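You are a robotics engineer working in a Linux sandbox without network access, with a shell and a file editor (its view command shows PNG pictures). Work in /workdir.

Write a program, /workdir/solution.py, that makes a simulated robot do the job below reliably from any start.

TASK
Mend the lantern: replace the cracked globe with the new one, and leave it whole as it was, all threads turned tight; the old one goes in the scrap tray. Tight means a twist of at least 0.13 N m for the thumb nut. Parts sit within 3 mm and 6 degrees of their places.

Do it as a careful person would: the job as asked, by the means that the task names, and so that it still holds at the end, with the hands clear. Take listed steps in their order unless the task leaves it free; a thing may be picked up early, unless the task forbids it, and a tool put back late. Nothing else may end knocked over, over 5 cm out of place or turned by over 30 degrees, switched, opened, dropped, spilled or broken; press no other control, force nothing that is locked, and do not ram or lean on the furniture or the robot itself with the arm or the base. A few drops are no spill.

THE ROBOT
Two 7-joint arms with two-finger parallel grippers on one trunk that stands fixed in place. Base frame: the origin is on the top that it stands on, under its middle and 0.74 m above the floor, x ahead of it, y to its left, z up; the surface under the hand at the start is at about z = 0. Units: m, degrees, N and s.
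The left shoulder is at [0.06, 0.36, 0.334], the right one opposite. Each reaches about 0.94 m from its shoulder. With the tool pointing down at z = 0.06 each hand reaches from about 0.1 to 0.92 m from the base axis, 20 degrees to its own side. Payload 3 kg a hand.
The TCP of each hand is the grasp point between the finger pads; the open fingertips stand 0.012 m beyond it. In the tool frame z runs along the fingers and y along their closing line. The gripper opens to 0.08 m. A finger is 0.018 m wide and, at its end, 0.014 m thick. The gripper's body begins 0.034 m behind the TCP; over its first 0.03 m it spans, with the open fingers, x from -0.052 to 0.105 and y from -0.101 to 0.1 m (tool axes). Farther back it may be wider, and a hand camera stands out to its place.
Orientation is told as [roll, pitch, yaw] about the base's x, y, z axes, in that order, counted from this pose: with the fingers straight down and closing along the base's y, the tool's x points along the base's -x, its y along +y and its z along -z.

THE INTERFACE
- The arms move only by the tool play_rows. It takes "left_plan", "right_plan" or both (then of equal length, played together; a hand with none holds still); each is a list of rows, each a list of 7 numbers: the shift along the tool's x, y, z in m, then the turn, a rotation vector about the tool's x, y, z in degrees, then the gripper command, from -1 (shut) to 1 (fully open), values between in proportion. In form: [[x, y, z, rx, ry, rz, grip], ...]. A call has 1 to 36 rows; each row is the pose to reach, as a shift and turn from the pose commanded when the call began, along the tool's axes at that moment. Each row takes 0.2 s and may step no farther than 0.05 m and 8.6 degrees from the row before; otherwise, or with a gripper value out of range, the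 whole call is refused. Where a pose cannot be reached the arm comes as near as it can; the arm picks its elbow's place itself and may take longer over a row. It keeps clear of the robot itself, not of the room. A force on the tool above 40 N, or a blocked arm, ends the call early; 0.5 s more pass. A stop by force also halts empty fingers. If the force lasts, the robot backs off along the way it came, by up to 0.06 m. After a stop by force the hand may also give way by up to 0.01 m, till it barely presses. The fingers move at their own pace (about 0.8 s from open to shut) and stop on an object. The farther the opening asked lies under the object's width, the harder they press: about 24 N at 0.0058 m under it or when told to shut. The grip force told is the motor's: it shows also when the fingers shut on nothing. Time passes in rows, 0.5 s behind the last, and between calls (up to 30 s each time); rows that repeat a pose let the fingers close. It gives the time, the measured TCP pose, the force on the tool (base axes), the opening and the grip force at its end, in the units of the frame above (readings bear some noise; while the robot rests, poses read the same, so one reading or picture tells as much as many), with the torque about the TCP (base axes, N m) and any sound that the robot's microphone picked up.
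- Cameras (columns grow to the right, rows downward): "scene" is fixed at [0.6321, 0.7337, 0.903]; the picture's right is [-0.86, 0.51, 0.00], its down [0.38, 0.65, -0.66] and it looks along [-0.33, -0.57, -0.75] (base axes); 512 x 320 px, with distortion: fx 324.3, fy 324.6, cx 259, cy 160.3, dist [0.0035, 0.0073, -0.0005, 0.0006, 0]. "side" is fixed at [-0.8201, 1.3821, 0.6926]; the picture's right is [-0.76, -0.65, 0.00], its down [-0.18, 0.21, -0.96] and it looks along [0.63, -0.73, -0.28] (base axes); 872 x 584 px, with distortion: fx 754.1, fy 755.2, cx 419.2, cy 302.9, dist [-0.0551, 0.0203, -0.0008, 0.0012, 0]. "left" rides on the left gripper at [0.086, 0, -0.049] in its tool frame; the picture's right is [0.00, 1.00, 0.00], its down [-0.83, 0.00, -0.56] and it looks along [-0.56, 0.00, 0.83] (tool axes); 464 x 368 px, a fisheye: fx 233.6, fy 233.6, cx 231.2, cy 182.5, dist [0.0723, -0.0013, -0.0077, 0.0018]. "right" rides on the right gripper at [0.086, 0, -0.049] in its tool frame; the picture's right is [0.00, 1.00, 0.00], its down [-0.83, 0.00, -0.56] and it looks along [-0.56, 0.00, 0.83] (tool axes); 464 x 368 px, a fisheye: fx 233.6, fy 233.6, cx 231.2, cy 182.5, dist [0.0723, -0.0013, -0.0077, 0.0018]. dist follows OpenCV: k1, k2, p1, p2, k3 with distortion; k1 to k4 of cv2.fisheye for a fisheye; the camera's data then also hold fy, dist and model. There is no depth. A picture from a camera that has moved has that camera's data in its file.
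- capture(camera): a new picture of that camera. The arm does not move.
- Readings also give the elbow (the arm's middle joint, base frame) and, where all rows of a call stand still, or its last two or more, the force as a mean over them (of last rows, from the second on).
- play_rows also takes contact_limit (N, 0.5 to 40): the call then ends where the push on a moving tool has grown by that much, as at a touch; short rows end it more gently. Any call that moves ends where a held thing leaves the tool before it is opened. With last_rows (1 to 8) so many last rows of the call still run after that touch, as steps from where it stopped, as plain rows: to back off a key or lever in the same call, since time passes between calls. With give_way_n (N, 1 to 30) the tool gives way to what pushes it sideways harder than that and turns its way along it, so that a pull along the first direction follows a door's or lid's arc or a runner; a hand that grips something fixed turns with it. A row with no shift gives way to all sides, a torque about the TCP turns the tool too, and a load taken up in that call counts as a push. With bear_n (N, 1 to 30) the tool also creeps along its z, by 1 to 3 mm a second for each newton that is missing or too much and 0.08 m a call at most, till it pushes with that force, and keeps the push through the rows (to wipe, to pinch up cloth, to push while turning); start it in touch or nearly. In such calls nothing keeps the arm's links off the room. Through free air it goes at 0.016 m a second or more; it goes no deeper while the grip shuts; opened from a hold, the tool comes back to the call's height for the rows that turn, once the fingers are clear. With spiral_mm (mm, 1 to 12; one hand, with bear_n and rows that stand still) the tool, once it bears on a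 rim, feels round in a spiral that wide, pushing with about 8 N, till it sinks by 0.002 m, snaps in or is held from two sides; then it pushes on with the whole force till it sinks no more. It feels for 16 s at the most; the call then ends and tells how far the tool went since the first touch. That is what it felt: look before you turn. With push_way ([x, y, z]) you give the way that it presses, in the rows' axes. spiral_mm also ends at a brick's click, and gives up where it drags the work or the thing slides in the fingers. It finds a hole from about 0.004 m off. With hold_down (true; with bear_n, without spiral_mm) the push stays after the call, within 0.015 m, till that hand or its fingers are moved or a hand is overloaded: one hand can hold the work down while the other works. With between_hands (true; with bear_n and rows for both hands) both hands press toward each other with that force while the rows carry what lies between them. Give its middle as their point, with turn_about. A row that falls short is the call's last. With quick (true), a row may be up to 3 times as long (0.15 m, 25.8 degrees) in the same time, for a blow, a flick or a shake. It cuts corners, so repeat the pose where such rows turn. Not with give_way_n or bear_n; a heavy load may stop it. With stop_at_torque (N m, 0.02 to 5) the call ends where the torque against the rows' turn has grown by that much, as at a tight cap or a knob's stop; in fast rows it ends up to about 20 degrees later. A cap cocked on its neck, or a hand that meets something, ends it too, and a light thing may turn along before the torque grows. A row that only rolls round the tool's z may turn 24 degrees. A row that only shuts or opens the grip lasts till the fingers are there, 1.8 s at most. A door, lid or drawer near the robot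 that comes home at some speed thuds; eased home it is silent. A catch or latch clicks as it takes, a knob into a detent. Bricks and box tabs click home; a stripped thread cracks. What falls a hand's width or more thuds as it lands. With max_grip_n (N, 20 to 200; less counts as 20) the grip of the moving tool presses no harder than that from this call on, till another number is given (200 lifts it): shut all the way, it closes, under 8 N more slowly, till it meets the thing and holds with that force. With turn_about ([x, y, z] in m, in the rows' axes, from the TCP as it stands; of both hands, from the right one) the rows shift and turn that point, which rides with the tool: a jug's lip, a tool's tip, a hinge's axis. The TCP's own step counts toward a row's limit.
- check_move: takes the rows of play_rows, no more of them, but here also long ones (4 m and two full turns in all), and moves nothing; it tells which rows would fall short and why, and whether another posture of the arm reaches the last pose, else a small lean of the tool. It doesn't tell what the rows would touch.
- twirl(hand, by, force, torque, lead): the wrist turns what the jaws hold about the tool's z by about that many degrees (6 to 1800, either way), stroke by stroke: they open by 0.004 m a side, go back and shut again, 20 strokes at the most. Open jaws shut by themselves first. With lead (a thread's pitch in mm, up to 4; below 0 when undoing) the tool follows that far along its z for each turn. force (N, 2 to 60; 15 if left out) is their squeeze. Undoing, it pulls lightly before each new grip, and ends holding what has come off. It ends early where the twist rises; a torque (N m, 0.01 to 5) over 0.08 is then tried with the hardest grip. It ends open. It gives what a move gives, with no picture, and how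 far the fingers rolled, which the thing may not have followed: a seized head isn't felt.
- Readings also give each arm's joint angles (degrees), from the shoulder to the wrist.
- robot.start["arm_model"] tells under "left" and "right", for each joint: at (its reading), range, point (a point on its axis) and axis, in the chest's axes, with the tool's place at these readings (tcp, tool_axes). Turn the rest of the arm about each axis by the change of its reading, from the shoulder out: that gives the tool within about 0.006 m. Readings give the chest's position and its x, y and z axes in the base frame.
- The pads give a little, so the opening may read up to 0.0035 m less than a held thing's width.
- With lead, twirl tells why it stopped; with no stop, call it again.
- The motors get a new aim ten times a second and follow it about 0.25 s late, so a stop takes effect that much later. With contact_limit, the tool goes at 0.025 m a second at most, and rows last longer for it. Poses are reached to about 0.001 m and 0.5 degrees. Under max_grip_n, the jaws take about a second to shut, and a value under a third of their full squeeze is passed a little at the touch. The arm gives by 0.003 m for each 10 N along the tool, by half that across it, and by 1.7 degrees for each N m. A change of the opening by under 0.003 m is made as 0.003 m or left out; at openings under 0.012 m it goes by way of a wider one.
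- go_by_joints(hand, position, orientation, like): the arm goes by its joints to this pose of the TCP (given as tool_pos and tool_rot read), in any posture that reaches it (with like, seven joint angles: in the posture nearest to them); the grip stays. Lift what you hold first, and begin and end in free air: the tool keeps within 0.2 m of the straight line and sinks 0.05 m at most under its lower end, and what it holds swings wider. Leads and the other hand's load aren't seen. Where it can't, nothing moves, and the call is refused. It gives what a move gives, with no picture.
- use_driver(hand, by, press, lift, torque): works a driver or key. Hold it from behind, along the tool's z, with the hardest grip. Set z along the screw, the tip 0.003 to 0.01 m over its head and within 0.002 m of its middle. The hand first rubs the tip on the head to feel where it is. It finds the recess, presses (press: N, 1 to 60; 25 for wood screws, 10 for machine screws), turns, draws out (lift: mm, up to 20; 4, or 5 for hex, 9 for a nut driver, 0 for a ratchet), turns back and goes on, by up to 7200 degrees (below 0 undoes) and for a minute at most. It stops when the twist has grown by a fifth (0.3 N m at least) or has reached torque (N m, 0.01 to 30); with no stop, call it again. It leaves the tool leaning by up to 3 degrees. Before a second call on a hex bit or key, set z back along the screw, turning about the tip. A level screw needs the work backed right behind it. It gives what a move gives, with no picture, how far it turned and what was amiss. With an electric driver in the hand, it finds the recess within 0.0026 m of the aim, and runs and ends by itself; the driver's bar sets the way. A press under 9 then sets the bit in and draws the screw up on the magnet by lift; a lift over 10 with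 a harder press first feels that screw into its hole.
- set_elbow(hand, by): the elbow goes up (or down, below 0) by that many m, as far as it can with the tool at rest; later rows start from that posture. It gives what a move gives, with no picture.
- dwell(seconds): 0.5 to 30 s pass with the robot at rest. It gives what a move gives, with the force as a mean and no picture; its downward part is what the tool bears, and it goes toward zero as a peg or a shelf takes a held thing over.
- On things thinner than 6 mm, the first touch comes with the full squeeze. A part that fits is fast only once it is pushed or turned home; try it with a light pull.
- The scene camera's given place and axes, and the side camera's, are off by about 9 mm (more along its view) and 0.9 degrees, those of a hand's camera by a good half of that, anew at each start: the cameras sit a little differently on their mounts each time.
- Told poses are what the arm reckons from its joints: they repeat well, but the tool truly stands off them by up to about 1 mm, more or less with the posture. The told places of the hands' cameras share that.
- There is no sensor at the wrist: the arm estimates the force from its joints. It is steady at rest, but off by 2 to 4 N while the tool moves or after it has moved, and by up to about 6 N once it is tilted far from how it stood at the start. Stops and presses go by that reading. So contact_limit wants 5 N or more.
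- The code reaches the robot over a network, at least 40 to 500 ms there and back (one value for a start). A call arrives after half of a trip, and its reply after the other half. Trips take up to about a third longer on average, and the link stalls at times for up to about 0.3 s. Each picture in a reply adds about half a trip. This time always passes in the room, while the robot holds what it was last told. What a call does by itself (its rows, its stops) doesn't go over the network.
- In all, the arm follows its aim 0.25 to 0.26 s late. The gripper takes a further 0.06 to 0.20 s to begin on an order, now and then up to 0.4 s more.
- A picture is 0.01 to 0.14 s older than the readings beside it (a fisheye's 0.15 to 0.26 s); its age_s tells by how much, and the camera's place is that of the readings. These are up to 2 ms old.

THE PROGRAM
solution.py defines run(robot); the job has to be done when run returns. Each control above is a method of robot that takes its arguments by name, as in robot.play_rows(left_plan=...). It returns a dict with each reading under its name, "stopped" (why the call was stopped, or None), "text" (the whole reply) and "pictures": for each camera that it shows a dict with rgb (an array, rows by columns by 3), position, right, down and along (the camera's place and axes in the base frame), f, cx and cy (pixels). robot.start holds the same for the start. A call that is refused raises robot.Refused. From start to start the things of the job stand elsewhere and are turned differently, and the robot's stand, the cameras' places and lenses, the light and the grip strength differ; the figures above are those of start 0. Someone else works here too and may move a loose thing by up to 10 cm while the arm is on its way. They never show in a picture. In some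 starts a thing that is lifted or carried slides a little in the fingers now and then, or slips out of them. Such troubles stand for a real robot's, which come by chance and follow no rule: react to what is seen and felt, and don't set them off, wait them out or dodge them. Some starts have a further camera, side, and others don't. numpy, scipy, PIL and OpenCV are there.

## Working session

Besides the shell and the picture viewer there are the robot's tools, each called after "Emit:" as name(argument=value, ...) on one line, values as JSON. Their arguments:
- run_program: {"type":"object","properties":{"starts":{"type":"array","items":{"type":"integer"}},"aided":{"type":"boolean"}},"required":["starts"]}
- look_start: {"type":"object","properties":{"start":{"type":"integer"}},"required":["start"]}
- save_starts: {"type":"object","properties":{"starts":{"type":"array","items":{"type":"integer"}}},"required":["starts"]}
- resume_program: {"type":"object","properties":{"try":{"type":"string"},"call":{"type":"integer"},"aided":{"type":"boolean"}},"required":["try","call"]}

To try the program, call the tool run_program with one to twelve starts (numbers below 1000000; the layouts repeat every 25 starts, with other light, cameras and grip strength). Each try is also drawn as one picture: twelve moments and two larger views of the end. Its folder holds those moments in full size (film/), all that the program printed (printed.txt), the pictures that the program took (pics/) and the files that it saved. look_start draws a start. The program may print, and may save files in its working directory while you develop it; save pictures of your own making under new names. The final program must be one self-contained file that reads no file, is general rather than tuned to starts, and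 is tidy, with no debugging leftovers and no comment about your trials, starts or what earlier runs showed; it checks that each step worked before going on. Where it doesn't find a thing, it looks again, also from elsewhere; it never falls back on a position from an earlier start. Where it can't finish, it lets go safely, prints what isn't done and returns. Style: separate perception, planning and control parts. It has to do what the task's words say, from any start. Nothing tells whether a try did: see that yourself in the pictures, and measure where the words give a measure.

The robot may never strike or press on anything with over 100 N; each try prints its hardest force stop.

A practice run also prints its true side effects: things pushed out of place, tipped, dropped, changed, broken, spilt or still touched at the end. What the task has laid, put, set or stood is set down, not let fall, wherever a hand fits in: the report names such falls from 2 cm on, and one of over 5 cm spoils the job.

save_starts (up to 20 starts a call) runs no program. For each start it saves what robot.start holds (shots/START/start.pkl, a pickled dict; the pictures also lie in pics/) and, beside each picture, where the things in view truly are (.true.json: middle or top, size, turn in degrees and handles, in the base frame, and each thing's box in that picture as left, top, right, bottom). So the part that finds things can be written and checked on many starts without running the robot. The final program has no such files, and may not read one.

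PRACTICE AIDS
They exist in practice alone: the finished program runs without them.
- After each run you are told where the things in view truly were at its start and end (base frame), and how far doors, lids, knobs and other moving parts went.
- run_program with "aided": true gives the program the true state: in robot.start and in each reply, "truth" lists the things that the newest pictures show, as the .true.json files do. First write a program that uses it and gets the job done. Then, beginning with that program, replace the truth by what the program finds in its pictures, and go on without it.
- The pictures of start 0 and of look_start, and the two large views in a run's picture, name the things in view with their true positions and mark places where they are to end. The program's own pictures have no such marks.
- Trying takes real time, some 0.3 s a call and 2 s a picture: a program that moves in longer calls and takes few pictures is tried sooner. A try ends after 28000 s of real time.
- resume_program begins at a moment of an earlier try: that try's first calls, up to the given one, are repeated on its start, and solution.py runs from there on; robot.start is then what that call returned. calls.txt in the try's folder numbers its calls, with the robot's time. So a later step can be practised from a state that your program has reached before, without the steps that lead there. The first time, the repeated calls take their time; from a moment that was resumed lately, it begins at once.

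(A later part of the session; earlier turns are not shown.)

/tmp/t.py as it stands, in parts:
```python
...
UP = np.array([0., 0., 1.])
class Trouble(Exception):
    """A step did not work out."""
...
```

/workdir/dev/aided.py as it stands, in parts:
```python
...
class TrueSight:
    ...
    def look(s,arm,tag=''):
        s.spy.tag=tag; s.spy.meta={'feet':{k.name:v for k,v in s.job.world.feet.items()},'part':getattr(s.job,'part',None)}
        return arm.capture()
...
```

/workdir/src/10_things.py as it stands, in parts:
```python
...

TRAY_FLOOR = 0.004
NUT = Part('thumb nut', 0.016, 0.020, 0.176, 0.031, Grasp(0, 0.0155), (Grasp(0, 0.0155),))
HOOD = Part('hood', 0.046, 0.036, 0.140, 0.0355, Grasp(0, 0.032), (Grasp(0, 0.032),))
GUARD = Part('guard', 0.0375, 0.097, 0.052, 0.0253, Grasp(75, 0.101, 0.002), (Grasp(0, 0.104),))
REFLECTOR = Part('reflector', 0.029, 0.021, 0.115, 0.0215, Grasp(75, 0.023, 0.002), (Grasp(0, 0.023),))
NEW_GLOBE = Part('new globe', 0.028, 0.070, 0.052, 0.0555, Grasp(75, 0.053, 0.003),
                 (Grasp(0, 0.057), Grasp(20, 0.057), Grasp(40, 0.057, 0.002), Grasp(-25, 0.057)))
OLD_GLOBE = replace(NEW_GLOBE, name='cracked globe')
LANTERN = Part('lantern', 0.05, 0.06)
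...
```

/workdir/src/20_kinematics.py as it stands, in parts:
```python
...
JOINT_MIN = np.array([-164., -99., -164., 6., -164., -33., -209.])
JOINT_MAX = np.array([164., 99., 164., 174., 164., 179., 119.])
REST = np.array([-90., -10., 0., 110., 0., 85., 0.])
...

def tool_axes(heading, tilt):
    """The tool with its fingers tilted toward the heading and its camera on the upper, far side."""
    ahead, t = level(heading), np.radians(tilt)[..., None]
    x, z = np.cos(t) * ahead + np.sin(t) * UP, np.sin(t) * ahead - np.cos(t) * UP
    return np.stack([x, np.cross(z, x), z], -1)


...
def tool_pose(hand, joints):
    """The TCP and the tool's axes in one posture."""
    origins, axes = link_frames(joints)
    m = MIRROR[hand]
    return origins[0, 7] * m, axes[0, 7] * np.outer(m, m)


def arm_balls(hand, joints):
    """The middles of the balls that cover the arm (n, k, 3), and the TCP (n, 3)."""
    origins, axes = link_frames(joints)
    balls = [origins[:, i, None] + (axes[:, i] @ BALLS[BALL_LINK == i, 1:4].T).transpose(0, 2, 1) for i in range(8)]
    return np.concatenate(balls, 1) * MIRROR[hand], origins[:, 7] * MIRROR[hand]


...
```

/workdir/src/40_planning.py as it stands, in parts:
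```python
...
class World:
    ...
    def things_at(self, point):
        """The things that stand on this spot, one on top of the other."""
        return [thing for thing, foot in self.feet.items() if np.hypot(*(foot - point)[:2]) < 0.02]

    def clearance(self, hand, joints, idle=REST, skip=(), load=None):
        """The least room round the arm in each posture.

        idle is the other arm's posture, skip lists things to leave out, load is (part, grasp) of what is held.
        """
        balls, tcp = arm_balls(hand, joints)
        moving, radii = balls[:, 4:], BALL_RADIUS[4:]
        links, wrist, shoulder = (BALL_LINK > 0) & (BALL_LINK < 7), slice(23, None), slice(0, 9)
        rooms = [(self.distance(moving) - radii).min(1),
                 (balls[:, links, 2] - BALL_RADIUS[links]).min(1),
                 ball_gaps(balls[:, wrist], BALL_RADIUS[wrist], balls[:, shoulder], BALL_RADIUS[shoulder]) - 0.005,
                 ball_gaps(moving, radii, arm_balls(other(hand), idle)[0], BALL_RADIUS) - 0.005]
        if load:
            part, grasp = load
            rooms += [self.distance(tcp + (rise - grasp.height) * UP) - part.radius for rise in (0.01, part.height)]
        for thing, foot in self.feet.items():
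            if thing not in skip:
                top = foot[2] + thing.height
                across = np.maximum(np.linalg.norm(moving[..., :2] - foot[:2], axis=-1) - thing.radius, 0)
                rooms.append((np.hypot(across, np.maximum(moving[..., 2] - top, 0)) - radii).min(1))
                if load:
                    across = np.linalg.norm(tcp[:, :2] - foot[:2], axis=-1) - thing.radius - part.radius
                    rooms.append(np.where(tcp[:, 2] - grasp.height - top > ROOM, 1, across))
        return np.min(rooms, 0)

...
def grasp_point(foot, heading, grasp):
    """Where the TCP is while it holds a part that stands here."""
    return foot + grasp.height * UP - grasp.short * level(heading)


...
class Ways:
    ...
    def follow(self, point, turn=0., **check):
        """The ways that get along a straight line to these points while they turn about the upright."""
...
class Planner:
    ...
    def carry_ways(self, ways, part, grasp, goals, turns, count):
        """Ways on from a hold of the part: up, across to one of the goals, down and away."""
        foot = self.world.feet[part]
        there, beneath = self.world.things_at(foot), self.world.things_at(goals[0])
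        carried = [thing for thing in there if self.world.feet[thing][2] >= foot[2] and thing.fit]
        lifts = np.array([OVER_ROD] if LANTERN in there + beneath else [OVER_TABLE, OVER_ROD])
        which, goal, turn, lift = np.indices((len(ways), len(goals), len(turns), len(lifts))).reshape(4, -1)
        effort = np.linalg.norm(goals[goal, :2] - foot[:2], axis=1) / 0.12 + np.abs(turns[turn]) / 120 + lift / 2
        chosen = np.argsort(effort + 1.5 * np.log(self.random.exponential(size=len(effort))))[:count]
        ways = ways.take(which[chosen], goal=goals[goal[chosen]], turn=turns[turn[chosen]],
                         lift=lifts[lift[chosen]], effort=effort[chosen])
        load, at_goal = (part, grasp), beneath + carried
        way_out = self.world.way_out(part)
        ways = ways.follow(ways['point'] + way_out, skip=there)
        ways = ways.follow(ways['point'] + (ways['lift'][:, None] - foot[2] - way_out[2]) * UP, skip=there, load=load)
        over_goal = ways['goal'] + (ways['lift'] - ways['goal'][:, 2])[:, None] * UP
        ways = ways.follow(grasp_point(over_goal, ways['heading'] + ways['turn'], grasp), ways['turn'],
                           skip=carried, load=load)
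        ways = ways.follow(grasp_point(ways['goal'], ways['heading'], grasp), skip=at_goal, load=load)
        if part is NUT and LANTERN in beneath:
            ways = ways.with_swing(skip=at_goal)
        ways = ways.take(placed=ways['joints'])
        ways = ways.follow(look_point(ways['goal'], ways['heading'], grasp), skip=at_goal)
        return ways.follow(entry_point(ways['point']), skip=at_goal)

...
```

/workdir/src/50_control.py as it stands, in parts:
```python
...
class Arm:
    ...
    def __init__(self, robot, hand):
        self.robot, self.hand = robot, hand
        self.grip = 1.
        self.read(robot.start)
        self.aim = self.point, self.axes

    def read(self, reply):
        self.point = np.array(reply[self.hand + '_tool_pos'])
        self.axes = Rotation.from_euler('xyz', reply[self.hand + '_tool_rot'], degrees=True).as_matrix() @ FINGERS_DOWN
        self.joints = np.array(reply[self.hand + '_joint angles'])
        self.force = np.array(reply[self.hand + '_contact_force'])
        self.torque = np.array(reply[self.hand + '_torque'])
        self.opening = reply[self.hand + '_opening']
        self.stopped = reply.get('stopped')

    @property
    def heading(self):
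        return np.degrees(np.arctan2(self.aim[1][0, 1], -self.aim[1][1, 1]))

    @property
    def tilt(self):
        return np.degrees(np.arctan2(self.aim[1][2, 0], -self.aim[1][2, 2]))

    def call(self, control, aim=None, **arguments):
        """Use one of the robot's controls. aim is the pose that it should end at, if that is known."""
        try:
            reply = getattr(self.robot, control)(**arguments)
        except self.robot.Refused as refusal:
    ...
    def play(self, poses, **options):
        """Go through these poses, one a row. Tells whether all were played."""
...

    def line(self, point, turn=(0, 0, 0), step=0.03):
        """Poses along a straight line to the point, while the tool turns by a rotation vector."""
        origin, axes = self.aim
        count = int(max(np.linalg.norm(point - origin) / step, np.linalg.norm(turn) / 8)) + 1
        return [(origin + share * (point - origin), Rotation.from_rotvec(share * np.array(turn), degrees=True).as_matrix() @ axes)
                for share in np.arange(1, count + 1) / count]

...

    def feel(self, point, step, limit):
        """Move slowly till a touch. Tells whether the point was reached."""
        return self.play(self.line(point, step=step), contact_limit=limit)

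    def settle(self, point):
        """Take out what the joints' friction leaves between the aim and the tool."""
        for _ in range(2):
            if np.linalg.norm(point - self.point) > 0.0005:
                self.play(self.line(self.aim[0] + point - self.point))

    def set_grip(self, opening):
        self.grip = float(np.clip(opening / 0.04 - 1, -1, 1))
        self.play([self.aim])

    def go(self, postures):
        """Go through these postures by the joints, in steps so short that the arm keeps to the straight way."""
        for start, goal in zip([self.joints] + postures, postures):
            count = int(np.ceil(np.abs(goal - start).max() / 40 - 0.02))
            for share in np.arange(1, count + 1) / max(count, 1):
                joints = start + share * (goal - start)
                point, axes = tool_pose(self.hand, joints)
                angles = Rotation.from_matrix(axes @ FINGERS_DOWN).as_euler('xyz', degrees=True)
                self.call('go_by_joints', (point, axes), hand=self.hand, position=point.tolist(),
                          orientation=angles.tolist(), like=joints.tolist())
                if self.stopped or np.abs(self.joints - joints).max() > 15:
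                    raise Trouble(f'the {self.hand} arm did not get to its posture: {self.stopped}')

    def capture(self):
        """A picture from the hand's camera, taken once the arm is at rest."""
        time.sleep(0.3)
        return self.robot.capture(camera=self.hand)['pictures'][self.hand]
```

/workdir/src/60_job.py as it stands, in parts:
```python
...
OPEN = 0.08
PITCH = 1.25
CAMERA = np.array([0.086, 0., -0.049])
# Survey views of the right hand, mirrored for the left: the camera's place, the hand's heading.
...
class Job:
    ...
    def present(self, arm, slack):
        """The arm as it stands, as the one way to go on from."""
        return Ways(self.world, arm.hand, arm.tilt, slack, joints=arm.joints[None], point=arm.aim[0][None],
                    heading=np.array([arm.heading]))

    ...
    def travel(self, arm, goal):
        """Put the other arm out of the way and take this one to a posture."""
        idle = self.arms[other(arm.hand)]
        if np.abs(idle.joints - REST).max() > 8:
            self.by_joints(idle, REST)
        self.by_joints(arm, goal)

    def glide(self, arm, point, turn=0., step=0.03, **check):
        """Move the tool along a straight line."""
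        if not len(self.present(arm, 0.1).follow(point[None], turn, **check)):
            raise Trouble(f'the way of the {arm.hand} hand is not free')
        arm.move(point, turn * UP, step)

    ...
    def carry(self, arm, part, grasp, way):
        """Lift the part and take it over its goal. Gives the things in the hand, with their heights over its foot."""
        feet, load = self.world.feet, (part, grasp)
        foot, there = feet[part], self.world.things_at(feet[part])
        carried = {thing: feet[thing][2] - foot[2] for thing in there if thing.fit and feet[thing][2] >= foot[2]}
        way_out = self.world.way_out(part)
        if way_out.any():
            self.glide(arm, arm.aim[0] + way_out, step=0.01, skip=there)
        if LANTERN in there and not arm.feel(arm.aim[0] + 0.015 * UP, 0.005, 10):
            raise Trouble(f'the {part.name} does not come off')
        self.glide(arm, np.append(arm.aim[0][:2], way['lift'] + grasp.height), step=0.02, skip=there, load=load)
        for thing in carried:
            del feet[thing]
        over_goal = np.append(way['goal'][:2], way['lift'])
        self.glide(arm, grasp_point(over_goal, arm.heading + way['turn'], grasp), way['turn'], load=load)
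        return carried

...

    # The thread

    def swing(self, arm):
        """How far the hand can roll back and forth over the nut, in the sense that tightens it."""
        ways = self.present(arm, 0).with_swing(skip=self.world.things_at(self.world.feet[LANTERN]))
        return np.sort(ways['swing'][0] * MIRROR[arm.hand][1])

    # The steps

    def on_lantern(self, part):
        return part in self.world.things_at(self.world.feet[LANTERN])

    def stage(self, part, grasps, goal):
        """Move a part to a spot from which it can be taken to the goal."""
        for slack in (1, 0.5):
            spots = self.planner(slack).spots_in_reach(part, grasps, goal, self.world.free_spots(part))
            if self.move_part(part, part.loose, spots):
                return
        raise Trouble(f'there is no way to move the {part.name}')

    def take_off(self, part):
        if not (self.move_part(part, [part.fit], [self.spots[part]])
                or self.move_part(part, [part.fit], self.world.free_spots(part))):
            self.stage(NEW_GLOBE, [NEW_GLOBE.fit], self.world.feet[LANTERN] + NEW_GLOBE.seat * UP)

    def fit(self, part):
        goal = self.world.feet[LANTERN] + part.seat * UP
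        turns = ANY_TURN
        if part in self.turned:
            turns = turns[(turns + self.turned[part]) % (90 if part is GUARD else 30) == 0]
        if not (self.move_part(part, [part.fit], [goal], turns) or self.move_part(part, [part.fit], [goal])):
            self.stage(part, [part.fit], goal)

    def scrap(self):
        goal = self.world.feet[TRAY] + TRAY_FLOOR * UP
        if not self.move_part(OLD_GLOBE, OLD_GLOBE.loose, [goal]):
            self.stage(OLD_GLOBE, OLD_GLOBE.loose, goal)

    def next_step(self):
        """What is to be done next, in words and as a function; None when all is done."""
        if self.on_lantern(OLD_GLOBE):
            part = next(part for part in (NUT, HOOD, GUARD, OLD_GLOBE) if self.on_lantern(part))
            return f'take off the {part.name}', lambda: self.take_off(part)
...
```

```bash
cd /workdir && cat dev/devlib.py dev/aided.py dev/lay.py dev/lay2.py dev/tw.py dev/ov.py dev/m2.py; ls runs
```

```text
import pickle
def save(name,pic,**more):
    cv2.imwrite(name+'.png',pic['rgb'][:,:,::-1])
    pickle.dump(dict(pic={k:v for k,v in pic.items() if k!='rgb'},**more),open(name+'.pkl','wb'))
class Spy:
    """robot proxy that keeps the truth and saves pictures"""
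    def __init__(s,robot):
        s.r=robot; s.Refused=robot.Refused; s.start=robot.start; s.truth={}; s.seen=set(); s.n=0; s.tag=''; s.last=robot.start; s.meta={}; s.note(robot.start)
    def note(s,rep):
        t=rep.get('truth')
        if t:
            t=t['things'] if isinstance(t,dict) else t
            s.seen={x['name'] for x in t}
            for x in t: s.truth[x['name']]=x
    def __getattr__(s,name):
        def f(**kw):
            rep=getattr(s.r,name)(**kw); s.note(rep)
            if name=='capture':
                c=kw['camera']; s.n+=1; s.file=f'p{s.n:03d}_{c[0]}_{s.tag}'
                save(s.file,rep['pictures'][c],truth=dict(s.truth),seen=s.seen,hand=c,meta=dict(s.meta),read={k:v for k,v in s.last.items() if k not in('pictures','truth','text','arm_model')})
            elif name!='check_move': s.last=rep
            return rep
        return f
NAMES={'thumb nut':'thumb nut','hood':'lantern hood','guard':'wire guard','reflector':'lantern reflector','new globe':'new globe','cracked globe':'cracked globe','lantern':'lantern base','rod':'lantern base','tray':'lamp scrap'}
def true_foot(spy,part):
    t=spy.truth.get(NAMES[part.name])
    if t is None: return None
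    if part is TRAY: return np.array(t['top'][:2]+[0.])
    c=np.array(t['centre'],float)
    if part in(LANTERN,ROD):
        a=np.radians(t['yaw']); return np.array([c[0]-.003*np.cos(a),c[1]-.003*np.sin(a),0])
    return c-part.height/2*UP
class TrueSight:
    def __init__(s,spy): s.spy=spy; s.job=None
    def look(s,arm,tag=''):
        s.spy.tag=tag; s.spy.meta={'feet':{k.name:v for k,v in s.job.world.feet.items()},'part':getattr(s.job,'part',None)}
        return arm.capture()
    def survey(s,pics):
        T=dict(s.spy.truth)
        for n,d in (('spare globes box',[.6,-.2,0]),('lamp cells box',[.6,-.4,0])): T.setdefault(n,{'centre':d,'yaw':-90,'size':[.2,.13,.09]})
        return true_heights(T),{p:true_foot(s.spy,p) for p in(LANTERN,NEW_GLOBE,TRAY)}
    def find(s,pic,stack):
        for p in stack:
            t=s.spy.truth[NAMES[p.name]]; f=true_foot(s.spy,p)
            if p not in(TRAY,ROD) and (t['tilt']>1 or abs(f[2]-stack[p][2])>.0021 or np.linalg.norm((f-stack[p])[:2])>.004): print('   !!',s.spy.file,p.name,'off',((f-stack[p])*1000).round(),'tilt',t['tilt'],'seen',t['name'] in s.spy.seen)
        ps=[p for p in stack if NAMES[p.name] in s.spy.seen and (p is not TRAY or len(stack)==1)]
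        if not ps: print('   not seen',s.spy.file); return np.zeros(3)
        return np.mean([(true_foot(s.spy,p)-stack[p])*[1,1,0] for p in ps],0)
    def held(s,pic,part,guess):
        f=true_foot(s.spy,part); t=s.spy.truth[NAMES[part.name]]
        if np.linalg.norm(f-guess)>.0025 or t['tilt']>1 or t['name'] not in s.spy.seen: print('   !!',s.spy.file,'held off',((f-guess)*1000).round(),'tilt',t['tilt'],'seen',t['name'] in s.spy.seen)
        return f if t['name'] in s.spy.seen else guess
class DevJob(Job):
    def transfer(s,part,plan,turns):
        s.part=part.name
        print('   t',s.sight.spy.last['time_s'],plan.hand,'tilt',plan.grasp.tilt,'hd',plan.heading,'turn',plan.turn,'goal',plan.goal.round(2),'merit',round(plan.merit,1),plan.entry.round())
        return super().transfer(part,plan,turns)
    def glide(s,arm,point,turn=0.,step=0.03,**check):
        w=s.present(arm,-10).follow(point[None],turn,**check)
        super().glide(arm,point,turn,step,**check)
        if len(w) and np.abs(w['joints'][0]-arm.joints).max()>5: print('   drift',(arm.joints-w['joints'][0]).round())
def run(robot):
    spy=Spy(robot); sight=TrueSight(spy); job=sight.job=DevJob(spy,sight)
    try: job.run()
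    except Trouble as e:
        print('TROUBLE',e, spy.last['text'][:300])
        for h in HANDS: sight.look(job.arms[h],'trouble')
        print({k:(v.get('centre'),v.get('tilt')) for k,v in spy.truth.items()})
import json,glob,pickle
def layout(s):
    T={}
    for f in glob.glob(f'/workdir/shots/{s}/pics/*.true.json'):
        for t in json.load(open(f))['things']: T[t['name']]=t
    if s==0: T['leaflet']={'centre':[0.454,0.418,0.133],'yaw':-81,'size':[0.42,0.193,0.265]}
    if 'spare globes box' not in T:
        c={7:[0.65,-0.35],11:[0.65,-0.4],15:[0.55,-0.05]}[s]; T['spare globes box']={'centre':c+[.045],'yaw':-89,'size':[.2,.13,.09]}
    if 'lamp cells box' not in T:
        c=T['spare globes box']['centre']; T['lamp cells box']={'centre':[c[0],c[1]-.24,.035],'yaw':-92,'size':[.15,.08,.07]}
    return T
def true_heights(T):
    P=map_points(); H=np.zeros(MAP_SHAPE)
    for n in('leaflet','spare globes box','lamp cells box'):
        t=T[n]; a=np.radians(t['yaw']); d=P-t['centre'][:2]
        u=d@[np.cos(a),np.sin(a)]; v=d@[-np.sin(a),np.cos(a)]
        m=(abs(u)<t['size'][0]/2+.005)&(abs(v)<t['size'][1]/2+.005); H[m]=np.maximum(H[m],np.ceil(t['size'][2]/.02)*.02)
    H[(P[...,0]>0.72)|(abs(P[...,1])>0.8)|(P[...,0]<-0.22)]=0.28
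    return H
def true_heights(T):
    P=map_points(); H=np.zeros(MAP_SHAPE)
    for n in('leaflet','spare globes box','lamp cells box'):
        t=T[n]; a=np.radians(t['yaw']); d=P-t['centre'][:2]
        u=d@[np.cos(a),np.sin(a)]; v=d@[-np.sin(a),np.cos(a)]
        m=(abs(u)<t['size'][0]/2+.005)&(abs(v)<t['size'][1]/2+.005); h=np.full(MAP_SHAPE,t['size'][2])
        if n=='leaflet': h=np.clip((v+.11)*2.2,0.02,.265)
        H[m]=np.maximum(H[m],np.ceil(h[m]/.02)*.02)
    H[(P[...,0]>0.72)|(abs(P[...,1])>0.8)|(P[...,0]<-0.22)]=0.28
    return H
def unscrew(self,arm):
    print('swing',self.swing(arm),arm.joints)
    for by in (-60,-60,-100,-170,60,-250):
        r=arm.call('twirl',hand=arm.hand,by=by,force=20,lead=PITCH*np.sign(by)); print(by,r['time_s'],r['stopped'],r.get('fingers rolled'),r.get('strokes'),arm.joints,arm.point,arm.opening)
        self.sight.look(arm,'tw'); print('   nut yaw',self.sight.spy.truth['thumb nut']['yaw'])
    print(r['text'])
    raise Trouble('enough')
Job.unscrew=unscrew
import pickle,cv2,numpy as np,glob
def load(f):
    f=glob.glob(f+'*.pkl')[0] if not f.endswith('.pkl') else f
    d=pickle.load(open(f,'rb'))
    if 'rgb' not in d['pic']: d['pic']['rgb']=cv2.imread(f[:-4]+'.png')[:,:,::-1].copy()
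    d['file']=f
    return d
def proj0(pic,P):
    d=np.asarray(P,float)-pic['position']
    x,y,z=d@pic['right'],d@pic['down'],d@pic['along']; k=pic['dist']
    if pic['model']=='fisheye':
        r=np.hypot(x,y)+1e-12; t=np.arctan2(r,z); t2=t*t
        s=t*(1+t2*(k[0]+t2*(k[1]+t2*(k[2]+t2*k[3]))))/r; u,v=x*s,y*s
    else:
        a,b=x/z,y/z; r2=a*a+b*b; s=1+r2*(k[0]+r2*(k[1]+r2*k[4]))
        u=a*s+2*k[2]*a*b+k[3]*(r2+2*a*a); v=b*s+k[2]*(r2+2*b*b)+2*k[3]*a*b
    return np.stack([pic['f']*u+pic['cx'],pic['fy']*v+pic['cy']],-1)
def circ(x,y,z,r,n=40):
    a=np.linspace(0,2*np.pi,n); return np.stack([x+r*np.cos(a),y+r*np.sin(a),z+0*a],1)
def seg(a,b,n=10): return np.linspace(a,b,n)
def box(x0,x1,y0,y1,z0,z1):
    o=[]
    for z in(z0,z1): o+=[seg((x0,y0,z),(x1,y0,z)),seg((x1,y0,z),(x1,y1,z)),seg((x1,y1,z),(x0,y1,z)),seg((x0,y1,z),(x0,y0,z))]
    return o+[seg((x,y,z0),(x,y,z1)) for x in(x0,x1) for y in(y0,y1)]
def draw(pic,lines,centre,half=90,k=3,gain=1,proj=proj0):
    c=proj(pic,centre); x0,y0=int(c[0]-half),int(c[1]-half)
    im=np.clip(pic['rgb'][:,:,::-1].astype(float)/255,0,1)**(1/gain)*255
    M=np.array([[k,0,-k*x0],[0,k,-k*y0]],float); im=cv2.warpAffine(im.astype(np.uint8),M,(int(2*half*k),)*2,flags=cv2.INTER_CUBIC)
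    for i,l in enumerate(lines):
        u=(proj(pic,l)-[x0,y0])*k; cv2.polylines(im,[np.round(u*16).astype(np.int32)],False,(0,255,255),1,cv2.LINE_AA,4)
    return im
def sheet(ims,cols,f='/workdir/pics/m.png'):
    H=max(i.shape[0] for i in ims);W=max(i.shape[1] for i in ims)
    out=np.zeros((H*-(-len(ims)//cols),W*cols,3),np.uint8)
    for i,im in enumerate(ims): out[i//cols*H:i//cols*H+im.shape[0],i%cols*W:i%cols*W+im.shape[1]]=im
    cv2.imwrite(f,out)
import sys,cv2,numpy as np,glob,os
# m2.py cols scale glob[:x0,y0,x1,y1]...
cols=int(sys.argv[1]);k=float(sys.argv[2]);ims=[]
for n in sys.argv[3:]:
    crop=None
    if ':' in n: n,c=n.split(':'); crop=list(map(int,c.split(',')))
    for f in sorted(glob.glob(n if n.endswith('.png') else n+'.png')):
        im=cv2.imread(f)
        if crop: im=im[crop[1]:crop[3],crop[0]:crop[2]]
        im=cv2.resize(im,None,fx=k,fy=k,interpolation=cv2.INTER_CUBIC if k>1 else cv2.INTER_AREA)
        cv2.putText(im,f.split('/')[-2].replace('start','s')+'/'+os.path.basename(f)[:-4] if '/' in f else f,(3,14),0,0.45,(255,255,0),1); ims.append(im)
H=max(i.shape[0] for i in ims);W=max(i.shape[1] for i in ims)
rows=-(-len(ims)//cols);out=np.zeros((H*rows,W*cols,3),np.uint8)
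for i,im in enumerate(ims): out[i//cols*H:i//cols*H+im.shape[0],i%cols*W:i%cols*W+im.shape[1]]=im
cv2.imwrite('/workdir/pics/m.png',out)
003_start0
004_start0
005_start0
006_start0
007_start0
008_start0
009_start0
010_start0
011_start0
012_start0
013_start0
014_start0
015_start0
016_start0
017_start0
018_start0
019_start0
020_start1
020_start18
020_start22
020_start8
021_start0
```

View /workdir/start0/pics/000_scene.png

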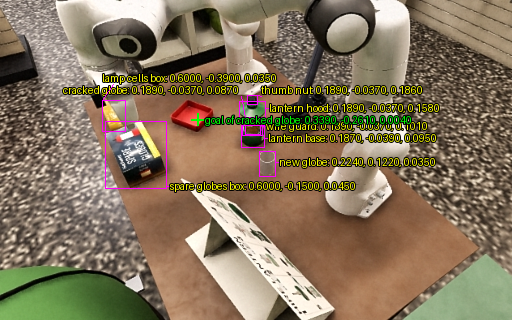

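```bash
cd /workdir && cat runs/021_start0/printed.txt | cut -c1-260; tail -30 runs/021_start0/calls.txt | cut -c1-200; cat dev/e9.py dev/e10.py | cut -c1-240
```

```text
take off the thumb nut
   t 50.6 left tilt 0 hd 30.0 turn -15.0 goal [0.42 0.03 0.  ] merit 4.5 [-37.  43. 111. 146. -46.  62. -44.]
swing [-100.  100.] [-30.9  39.  100.  148.2 -51.1  53.1 -41.2]
-60 89.3 None -60.0 1 [-36.1  28.3 104.8 149.7 -40.   45.7  10.7] [ 0.1891 -0.0366  0.1922] 0.0486
   nut yaw -76.0
-60 97.7 None -60.0 1 [-41.2  22.1 110.1 150.5 -32.   42.   65.3] [ 0.1888 -0.0369  0.1922] 0.0477
   nut yaw -15.0
-100 112.9 None -100.0 2 [-45.2  19.  114.3 150.9 -27.2  40.4 101.6] [ 0.189  -0.0371  0.1926] 0.0477
   nut yaw 85.0
-170 141.9 None -170.0 3 [-42.7  20.7 111.7 150.7 -29.4  41.2  93.1] [ 0.1885 -0.037   0.1921] 0.0477
   nut yaw -105.0
60 149.3 None 60.0 1 [-34.4  31.4 102.9 149.3 -43.   47.5  42.7] [ 0.1889 -0.0364  0.1917] 0.0477
   nut yaw -165.0
-250 170.7 None -250.0 2 [-45.9  18.9 114.8 151.2 -26.7  39.7 101. ] [ 0.1891 -0.0369  0.1924] 0.0477
   nut yaw 85.0
time_s: 170.7
left_tool_pos: [0.1891, -0.0369, 0.1924]
left_tool_rot: [-0.5, 0.3, 9.8]
left_contact_force: [0.8, 0.3, -0.5]
left_mean force: [0.8, 0.41, -0.46]
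left_torque: [-0.09, 0.08, 0.02]
left_opening: 0.0477
left_grip_force: 0.0
left_joint angles: [-45.9, 18.9, 114.8, 151.2, -26.7, 39.7, 101.0]
left_elbow: [0.1621, 0.3581, 0.6439]
right_tool_pos: [0.0615, -0.8481, 0.4607]
right_tool_rot: [0.1, 5.2, -90.1]
right_contact_force: [0.1, 1.8, 0.3]
right_mean force: [0.15, 1.72, 0.26]
right_torque: [-0.22, 0.06, 0.05]
right_opening: 0.08
right_grip_force: 0.1
right_joint angles: [-86.7, -9.9, -2.9, 109.8, -0.3, 85.3, 0.6]
right_elbow: [0.0569, -0.387, 0.6601]
chest position: [-0.0002, -0.0001, 0.3341]
chest axes: [[1.0, 0.0, 0.0], [0.0, 1.0, 0.0], [0.0, 0.0, 1.0]]
fingers rolled: -250.0
strokes: 2
TROUBLE enough time_s: 170.7
left_tool_pos: [0.1891, -0.0369, 0.1924]
left_tool_rot: [-0.5, 0.3, 9.8]
left_contact_force: [0.8, 0.3, -0.5]
left_mean force: [0.8, 0.41, -0.46]
left_torque: [-0.09, 0.08, 0.02]
left_opening: 0.0477
left_grip_force: 0.0
left_joint angles: [-45.9, 18.9, 114.8, 151.2, -26.7, 39.7, 101.0
{'lantern base': ([0.19, -0.04, 0.095], 0), 'new globe': ([0.224, 0.122, 0.035], 0), 'lantern reflector': ([0.189, -0.037, 0.126], 0), 'wire guard': ([0.189, -0.037, 0.101], 0), 'lantern hood': ([0.189, -0.037, 0.158], 0), 'thumb nut': ([0.189, -0.037, 0.188],
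27 43.5 s go_by_joints
28 45.2 s go_by_joints
29 45.7 s capture
30 47.5 s go_by_joints
31 48.9 s go_by_joints
32 50.6 s go_by_joints
33 51.1 s capture
34 71.3 s go_by_joints
35 72.9 s go_by_joints
36 74.7 s go_by_joints
37 76.6 s go_by_joints
38 78.2 s go_by_joints
39 78.7 s capture
40 79.9 s play_rows
41 81.6 s play_rows
42 83.1 s play_rows
43 89.3 s twirl
44 89.8 s capture
45 97.7 s twirl
46 98.3 s capture
47 112.9 s twirl
48 113.4 s capture
49 141.9 s twirl
50 142.4 s capture
51 149.3 s twirl
52 149.9 s capture
53 170.7 s twirl
54 171.3 s capture
55 171.9 s capture
56 172.5 s capture
def run(robot):
    b=Bot(robot)
    h='left'; o='right'
    L=np.array([0.1883,-0.037])
    b.grip[h]=-1
    p,R=b.cmd[h]
    b.move(h,p+[0,0,0.03],step=0.01,max_grip_n=20)
    R=rpy2R([0,0,-40])
    b.move(h,p+[0,0,0.03],R)
    fine(b,h,p+[0.002,0.001,0.008])
    rep=b.note(robot.play_rows(left_plan=[[0,0,0,0,0,0,-1]]*5,bear_n=6,spiral_mm=5))
    b.cmd[h]=b.pose(h); print(extra(rep)); sh(b,h); b.snap(h); tr(b,'thumb nut','lantern base')
    for k in range(5):
        rep=b.note(robot.twirl(hand=h,by=1080,force=20,lead=1.25,torque=0.2))
        print(extra(rep))
        b.cmd[h]=b.pose(h); b.show(h)
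        b.snap(h,f'b{k}'); tr(b,'thumb nut','lantern base','lantern hood')
        if rep['stopped']: break
    print(rep['text'])
def run(robot):
    b=Bot(robot)
    h='left'; o='right'
    b.grip[h]=0.2
    p,R=b.cmd[h]; p=np.array([0.1882,-0.037,0.194])
    b.move(h,p,rpy2R([0,0,230]),astep=20)
    b.move(h,p,rpy2R([0,0,320]),astep=20)
    for k in range(16):
        b.move(h,p+[0,0,0.002],rpy2R([0,0,320]))
        b.move(h,p)
        b.move(h,grip=-1,max_grip_n=200)
        r0=b.last
        b.move(h,p-[0,0,0.0035],rpy2R([0,0,320]))
        r1=b.move(h,p-[0,0,0.0035],rpy2R([0,0,300]),astep=4)
        r2=b.move(h,grip=0.2)
        b.snap(h); n,l=b.truth['thumb nut']['yaw'],b.truth['lantern base']['yaw']
        print(k,'z',r0['left_tool_pos'][2],r1['left_tool_pos'][2],r2['left_tool_pos'][2],'dyaw',round(r1['left_tool_rot'][2]-r2['left_tool_rot'][2],1),'dF',np.subtract(r1['left_contact_force'],r2['left_contact_force']).round(1),'dT',np.subt
```

```bash
cd /workdir && python3 - <<'EOF'
import re
p='src/50_control.py'; s=open(p).read()
old=s[s.index("    def line(self"):s.index("    def feel(self")]
new='''    def line(self, point, turn=0., step=0.03):
        """Poses along a straight line to the point, while the tool turns about the upright and gets to its tilt."""
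        origin, axes = self.aim
        lean = Rotation.from_matrix(tool_axes(self.heading, self.tilt) @ axes.T)
        count = int(max(np.linalg.norm(point - origin) / step, (abs(turn) + np.degrees(lean.magnitude())) / 8)) + 1
        return [(origin + share * (point - origin),
                 (Rotation.from_euler('z', share * turn, degrees=True) * lean ** share).as_matrix() @ axes)
                for share in np.arange(1, count + 1) / count]

    def move(self, point, turn=0., step=0.03):
        """Move through free air."""
        if not self.play(self.line(point, turn, step)) or np.linalg.norm(self.point - point) > 0.006:
            raise Trouble(f'the {self.hand} hand did not get there: {self.stopped}')

'''
s=s.replace(old,new)
s=s.replace('''    @property
    def tilt(self):
        return np.degrees(np.arctan2(self.aim[1][2, 0], -self.aim[1][2, 2]))

''','')
s=s.replace('''        self.grip = 1.
        self.read(robot.start)
''','''        self.grip, self.tilt = 1., 0.
        self.read(robot.start)
''')
s=s.replace('''                    raise Trouble(f'the {self.hand} arm did not get to its posture: {self.stopped}')
''','''                    raise Trouble(f'the {self.hand} arm did not get to its posture: {self.stopped}')
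        self.tilt = np.degrees(np.arctan2(self.aim[1][2, 0], -self.aim[1][2, 2]))

    def twirl(self, by, **options):
        """One stroke on the nut, clockwise for by > 0. Gives how far the fingers rolled."""
        reply = self.call('twirl', hand=self.hand, by=float(by), force=20, lead=PITCH * np.sign(by), **options)
        self.grip = -1. if self.opening < NUT.width + 0.004 else self.opening / 0.04 - 1
        return abs(reply['fingers rolled'])
''')
open(p,'w').write(s)
p='src/10_things.py'; s=open(p).read()
s=s.replace("TRAY_FLOOR = 0.004\n","TRAY_FLOOR = 0.004\nPITCH = 1.25    # of the thread, in mm\n")
open(p,'w').write(s)
p='src/60_job.py'; s=open(p).read()
s=s.replace("PITCH = 1.25\n","TIGHT = 0.17    # N m; the least twist that counts, with a margin\n")
s=s.replace("arm.move(point, turn * UP, step)","arm.move(point, turn, step)")
old=s[s.index("    def swing(self"):s.index("    # The steps")]
new='''    def swing(self, arm):
        """The headings between which the hand can roll over the nut."""
        check, ends = dict(skip=self.world.things_at(self.world.feet[LANTERN])), []
        for step in (-10, 10):
            ways, end = self.present(arm, 0.3), arm.heading
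            for _ in range(9):
                ways = ways.follow(ways['point'], step, **check)
                if not len(ways) or not JOINT_MIN[6] + 20 < ways['joints'][0, 6] < JOINT_MAX[6] - 20:
                    break
                end += step
            ends.append(end)
        if ends[1] - ends[0] < 20:
            raise Trouble('there is no room to turn the thumb nut')
        return ends

    def roll_to(self, arm, point, heading, middle):
        """Roll the hand to a heading, without passing the far side of the middle one."""
        arm.move(point, heading - middle - wrapped(arm.heading - middle))

    def hard_stroke(self, arm, point, turn):
        """Turn the nut while pressing on it, so that the lantern stays put. Gives the twist at the end."""
        arm.settle(point)
        arm.set_grip(0)
        arm.move(arm.aim[0] - 0.002 * UP)
        arm.move(arm.aim[0], turn)
        twist = arm.torque[2]
        arm.set_grip(NUT.width + 0.016)
        return abs(twist - arm.torque[2])

    def unscrew(self, arm):
        point = grasp_point(self.world.feet[NUT], 0., NUT.fit)
        first, last = self.swing(arm)
        middle, turned = (first + last) / 2, 0.
        arm.set_grip(NUT.width + 0.016)
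        for stroke in range(200):
            self.roll_to(arm, point + turned / 360 * PITCH / 1000 * UP, first, middle)
            if turned < 40:
                turn = min(20, last - first)
                print('   loosen', round(self.hard_stroke(arm, point, turn), 3))
                turned += turn
                continue
            turned += arm.twirl(first - last)
            if arm.grip < -0.9:
                self.world.feet[NUT] = arm.point - NUT.fit.height * UP
                print('   off after', turned, stroke, arm.point, first, last)
                return
            if turned > 4000:
                break
        raise Trouble('the thumb nut does not come off')

    def screw_on(self, arm):
        point, low = arm.point, grasp_point(self.world.feet[NUT], 0., NUT.fit)
        first, last = self.swing(arm)
        middle, turned = (first + last) / 2, 0.
        for stroke in range(200):
            by = wrapped(arm.heading - middle) + middle - first
            if by > 10:
                turned += arm.twirl(by, torque=0.2)
            else:
                arm.set_grip(NUT.width + 0.016)
            place = np.append(point[:2], max(low[2], point[2] - turned / 360 * PITCH / 1000))
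            tight = arm.stopped
            self.roll_to(arm, place, middle if tight else last, middle)
            if tight:
                twist = self.hard_stroke(arm, place, -6)
                print('   tight', turned, stroke, twist, tight, place)
                if twist > TIGHT:
                    return
            if turned > 4000:
                break
        raise Trouble('the thumb nut does not get tight')

'''
s=s.replace(old,new)
open(p,'w').write(s)
p='src/20_kinematics.py'; s=open(p).read()
s=s.replace('''def tool_axes(''','''def wrapped(angle):
    return (angle + 180) % 360 - 180


def tool_axes(''')
open(p,'w').write(s)
p='dev/aided.py'; s=open(p).read()
s=s.replace('''def run(robot):''','''    def yaws(s,arm,tag):
        s.sight.look(arm,tag); T=s.sight.spy.truth; print('   yaw',tag,'base',T['lantern base']['yaw'],'nut',T['thumb nut']['yaw'],'rel',(T['thumb nut']['yaw']-T['lantern base']['yaw'])%360,'z',T['thumb nut']['centre'][2],'t',s.sight.spy.last['time_s'])
    def unscrew(s,arm):
        s.yaws(arm,'before'); super().unscrew(arm); s.yaws(arm,'off')
    def screw_on(s,arm):
        s.yaws(arm,'on'); super().screw_on(arm); s.yaws(arm,'tight')
def run(robot):''')
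open(p,'w').write(s)
EOF
./build.sh dev/devlib.py dev/lay2.py dev/aided.py && python3 -c "import solution"
```

```text
(no output)
```

Emit:
run_program(starts=[0,2], aided=true)

```text
start 0: the program ran to its end; ended at 368 s after 126 calls; force stops 0; side effects: none; picture: runs/022_start0/film.png
truly, at the start (base frame, m): lantern base middle [0.187, -0.039, 0.095], turned -124.0 degrees; new globe middle [0.224, 0.122, 0.035], turned -163.0 degrees; lantern reflector middle [0.189, -0.037, 0.126], turned -124.0 degrees; wire guard middle [0.189, -0.037, 0.101], turned -124.0 degrees; lantern hood middle [0.189, -0.037, 0.158], turned -124.0 degrees; thumb nut middle [0.189, -0.037, 0.186], turned -124.0 degrees; cracked globe middle [0.189, -0.037, 0.087], turned -124.0 degrees; lamp scrap top [0.339, -0.261, 0.004], turned -59.0 degrees; spare globes box middle [0.6, -0.15, 0.045], turned -89.0 degrees; lamp cells box middle [0.6, -0.39, 0.035], turned -92.0 degrees
truly, at the end (base frame, m): lantern base middle [0.188, -0.039, 0.095], turned -122.0 degrees; new globe middle [0.224, 0.122, 0.035], turned -163.0 degrees; lantern reflector middle [0.189, -0.037, 0.126], turned -122.0 degrees; wire guard middle [0.181, -0.21, 0.048], turned -122.0 degrees; lantern hood middle [0.36, -0.061, 0.018], turned -122.0 degrees; thumb nut middle [0.419, 0.03, 0.01], turned -99.0 degrees; cracked globe middle [0.189, -0.037, 0.087], turned -122.0 degrees; scrap tray middle [0.339, -0.261, 0.018], turned -59.0 degrees; spare globes box middle [0.6, -0.15, 0.045], turned -89.0 degrees; lamp cells box middle [0.6, -0.39, 0.035], turned -92.0 degrees
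take off the thumb nut
   t 51.1 left tilt 0 hd 30.0 turn -15.0 goal [0.42 0.03 0.  ] merit 4.5 [-37.  43. 111. 146. -46.  62. -44.]
   yaw before base -124.0 nut -124.0 rel 0.0 z 0.186 t 79.2
   loosen 0.2
   loosen 0.04
   off after 2200.0 13 [ 0.1885 -0.0371  0.2043] -59.999999999773124 120.00000000022688
   yaw off base -122.0 nut -99.0 rel 23.0 z 0.198 t 292.1
take off the hood
   t 309.1 left tilt 0 hd 105.0 turn 0.0 goal [ 0.36 -0.06  0.  ] merit 6.0 [-36.  43. 109. 146. -47.  61.  32.]
take off the guard
   t 334.6 left tilt 75 hd 202.5 turn 0.0 goal [ 0.18 -0.21  0.  ] merit 3.7 [-41.  54.  83. 141.  19.  61.  62.]
   !! p019_l_left cracked globe off [  9. 173.  52.] tilt 0 seen True
   !! p019_l_left reflector off [  9. 173.  53.] tilt 0 seen True
    the guard has been moved
put on the new globe
TROUBLE there is no way to move the new globe time_s: 359.8
left_tool_pos: [0.2191, -0.194, 0.1613]
left_tool_rot: [0.6, 75.1, 23.1]
left_contact_force: [-0.2, -0.4, -3.5]
left_torque: [0.06, 0.22, -0.03]
left_opening: 0.08
left_grip_force: 0.1
left_joint angles: [-1.8, 63.7, 64.8, 115.3, 22.2, 52.5, 60.6]
left_elbow: [0.3611, 0.2948, 0.4431]
r
{'lantern base': ([0.188, -0.039, 0.095], 0), 'new globe': ([0.224, 0.122, 0.035], 0), 'lantern reflector': ([0.189, -0.037, 0.126], 0), 'wire guard': ([0.181, -0.21, 0.048], 0), 'lantern hood': ([0.36, -0.061, 0.018], 0), 'thumb nut': ([0.419, 0.03, 0.01], 0), 'cracked globe': ([0.189, -0.037, 0.087], 0), 'lamp scrap': (None, None), 'spare globes box': ([0.6, -0.15, 0.045], 0), 'lamp cells box': ([0.6, -0.39, 0.035], 0), 'leaflet': ([0.454, 0.418, 0.133], 0), 'scrap tray': ([0.339, -0.261, 0.018], 0)}

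start 2: the program ran to its end; ended at 11 s after 7 calls; force stops 0; side effects: none; picture: runs/022_start2/film.png
truly, at the start (base frame, m): lantern base middle [0.339, -0.225, 0.095], turned -148.0 degrees; new globe middle [0.132, -0.17, 0.035], turned -170.0 degrees; lantern reflector middle [0.341, -0.223, 0.126], turned -148.0 degrees; wire guard middle [0.341, -0.223, 0.101], turned -148.0 degrees; lantern hood middle [0.341, -0.223, 0.158], turned -148.0 degrees; thumb nut middle [0.341, -0.223, 0.186], turned -148.0 degrees; cracked globe middle [0.341, -0.223, 0.087], turned -148.0 degrees; lamp scrap top [0.312, -0.461, 0.004], turned 47.0 degrees; leaflet middle [0.573, -0.068, 0.133], turned -87.0 degrees; scrap tray middle [0.312, -0.461, 0.018], turned 47.0 degrees; spare globes box middle [0.65, -0.4, 0.045], turned -89.0 degrees
truly, at the end (base frame, m): lantern base middle [0.339, -0.225, 0.095], turned -148.0 degrees; new globe middle [0.132, -0.17, 0.035], turned -170.0 degrees; lantern reflector middle [0.341, -0.223, 0.126], turned -148.0 degrees; wire guard middle [0.341, -0.223, 0.101], turned -148.0 degrees; lantern hood middle [0.341, -0.223, 0.158], turned -148.0 degrees; thumb nut middle [0.341, -0.223, 0.186], turned -148.0 degrees; cracked globe middle [0.341, -0.223, 0.087], turned -148.0 degrees; lamp scrap top [0.312, -0.461, 0.004], turned 47.0 degrees
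TROUBLE the left arm did not get to its posture: None time_s: 9.3
left_tool_pos: [0.3547, 0.8104, 0.4748]
left_tool_rot: [1.0, 3.7, 67.3]
left_contact_force: [0.0, -0.1, 0.2]
left_torque: [0.03, 0.33, 0.16]
left_opening: 0.08
left_grip_force: 0.2
left_joint angles: [-42.0, -1.7, -14.4, 98.7, -0.7, 86.8, 11.0]
left_elbow: [0.0981, 0.422, 0.652]
right_to
{'lantern base': ([0.339, -0.225, 0.095], 0), 'new globe': ([0.132, -0.17, 0.035], 0), 'lantern reflector': ([0.341, -0.223, 0.126], 0), 'wire guard': ([0.341, -0.223, 0.101], 0), 'lantern hood': ([0.341, -0.223, 0.158], 0), 'thumb nut': ([0.341, -0.223, 0.186], 0), 'cracked globe': ([0.341, -0.223, 0.087], 0), 'lamp scrap': (None, None), 'leaflet': ([0.573, -0.068, 0.133], 0), 'scrap tray': ([0.312, -0.461, 0.018], 0), 'spare globes box': ([0.65, -0.4, 0.045], 0)}
```

```bash
cd /workdir && python3 - <<'EOF'
p='src/50_control.py'; s=open(p).read()
s=s.replace('''                if self.stopped or np.abs(self.joints - joints).max() > 15:
''','''                astray = np.linalg.norm(np.subtract(*arm_balls(self.hand, [joints, self.joints])[0][:, 9:]), axis=1).max()
                if self.stopped or astray > 0.06:
''')
open(p,'w').write(s)
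p='src/40_planning.py'; s=open(p).read()
s=s.replace('''    def clearance(self''','''    def riders(self, part):
        """The things that go along when the part is lifted, itself included."""
        stack = self.things_at(self.feet[part])
        return [part] + [REFLECTOR] * (part in (OLD_GLOBE, NEW_GLOBE) and REFLECTOR in stack)

    def clearance(self''')
s=s.replace('''        carried = [thing for thing in there if self.world.feet[thing][2] >= foot[2] and thing.fit]
''','''        carried = self.world.riders(part)
''')
open(p,'w').write(s)
p='src/60_job.py'; s=open(p).read()
s=s.replace('''for thing in there if thing.fit and feet[thing][2] >= foot[2]}''','''for thing in self.world.riders(part)}''')
s=s.replace('''        if np.abs(idle.joints - REST).max() > 8:
''','''        if np.linalg.norm(idle.point - tool_pose(idle.hand, REST)[0]) > 0.03:
''')
open(p,'w').write(s)
EOF
./build.sh dev/devlib.py dev/lay2.py dev/aided.py && python3 -c "import solution"
```

```text
(no output)
```

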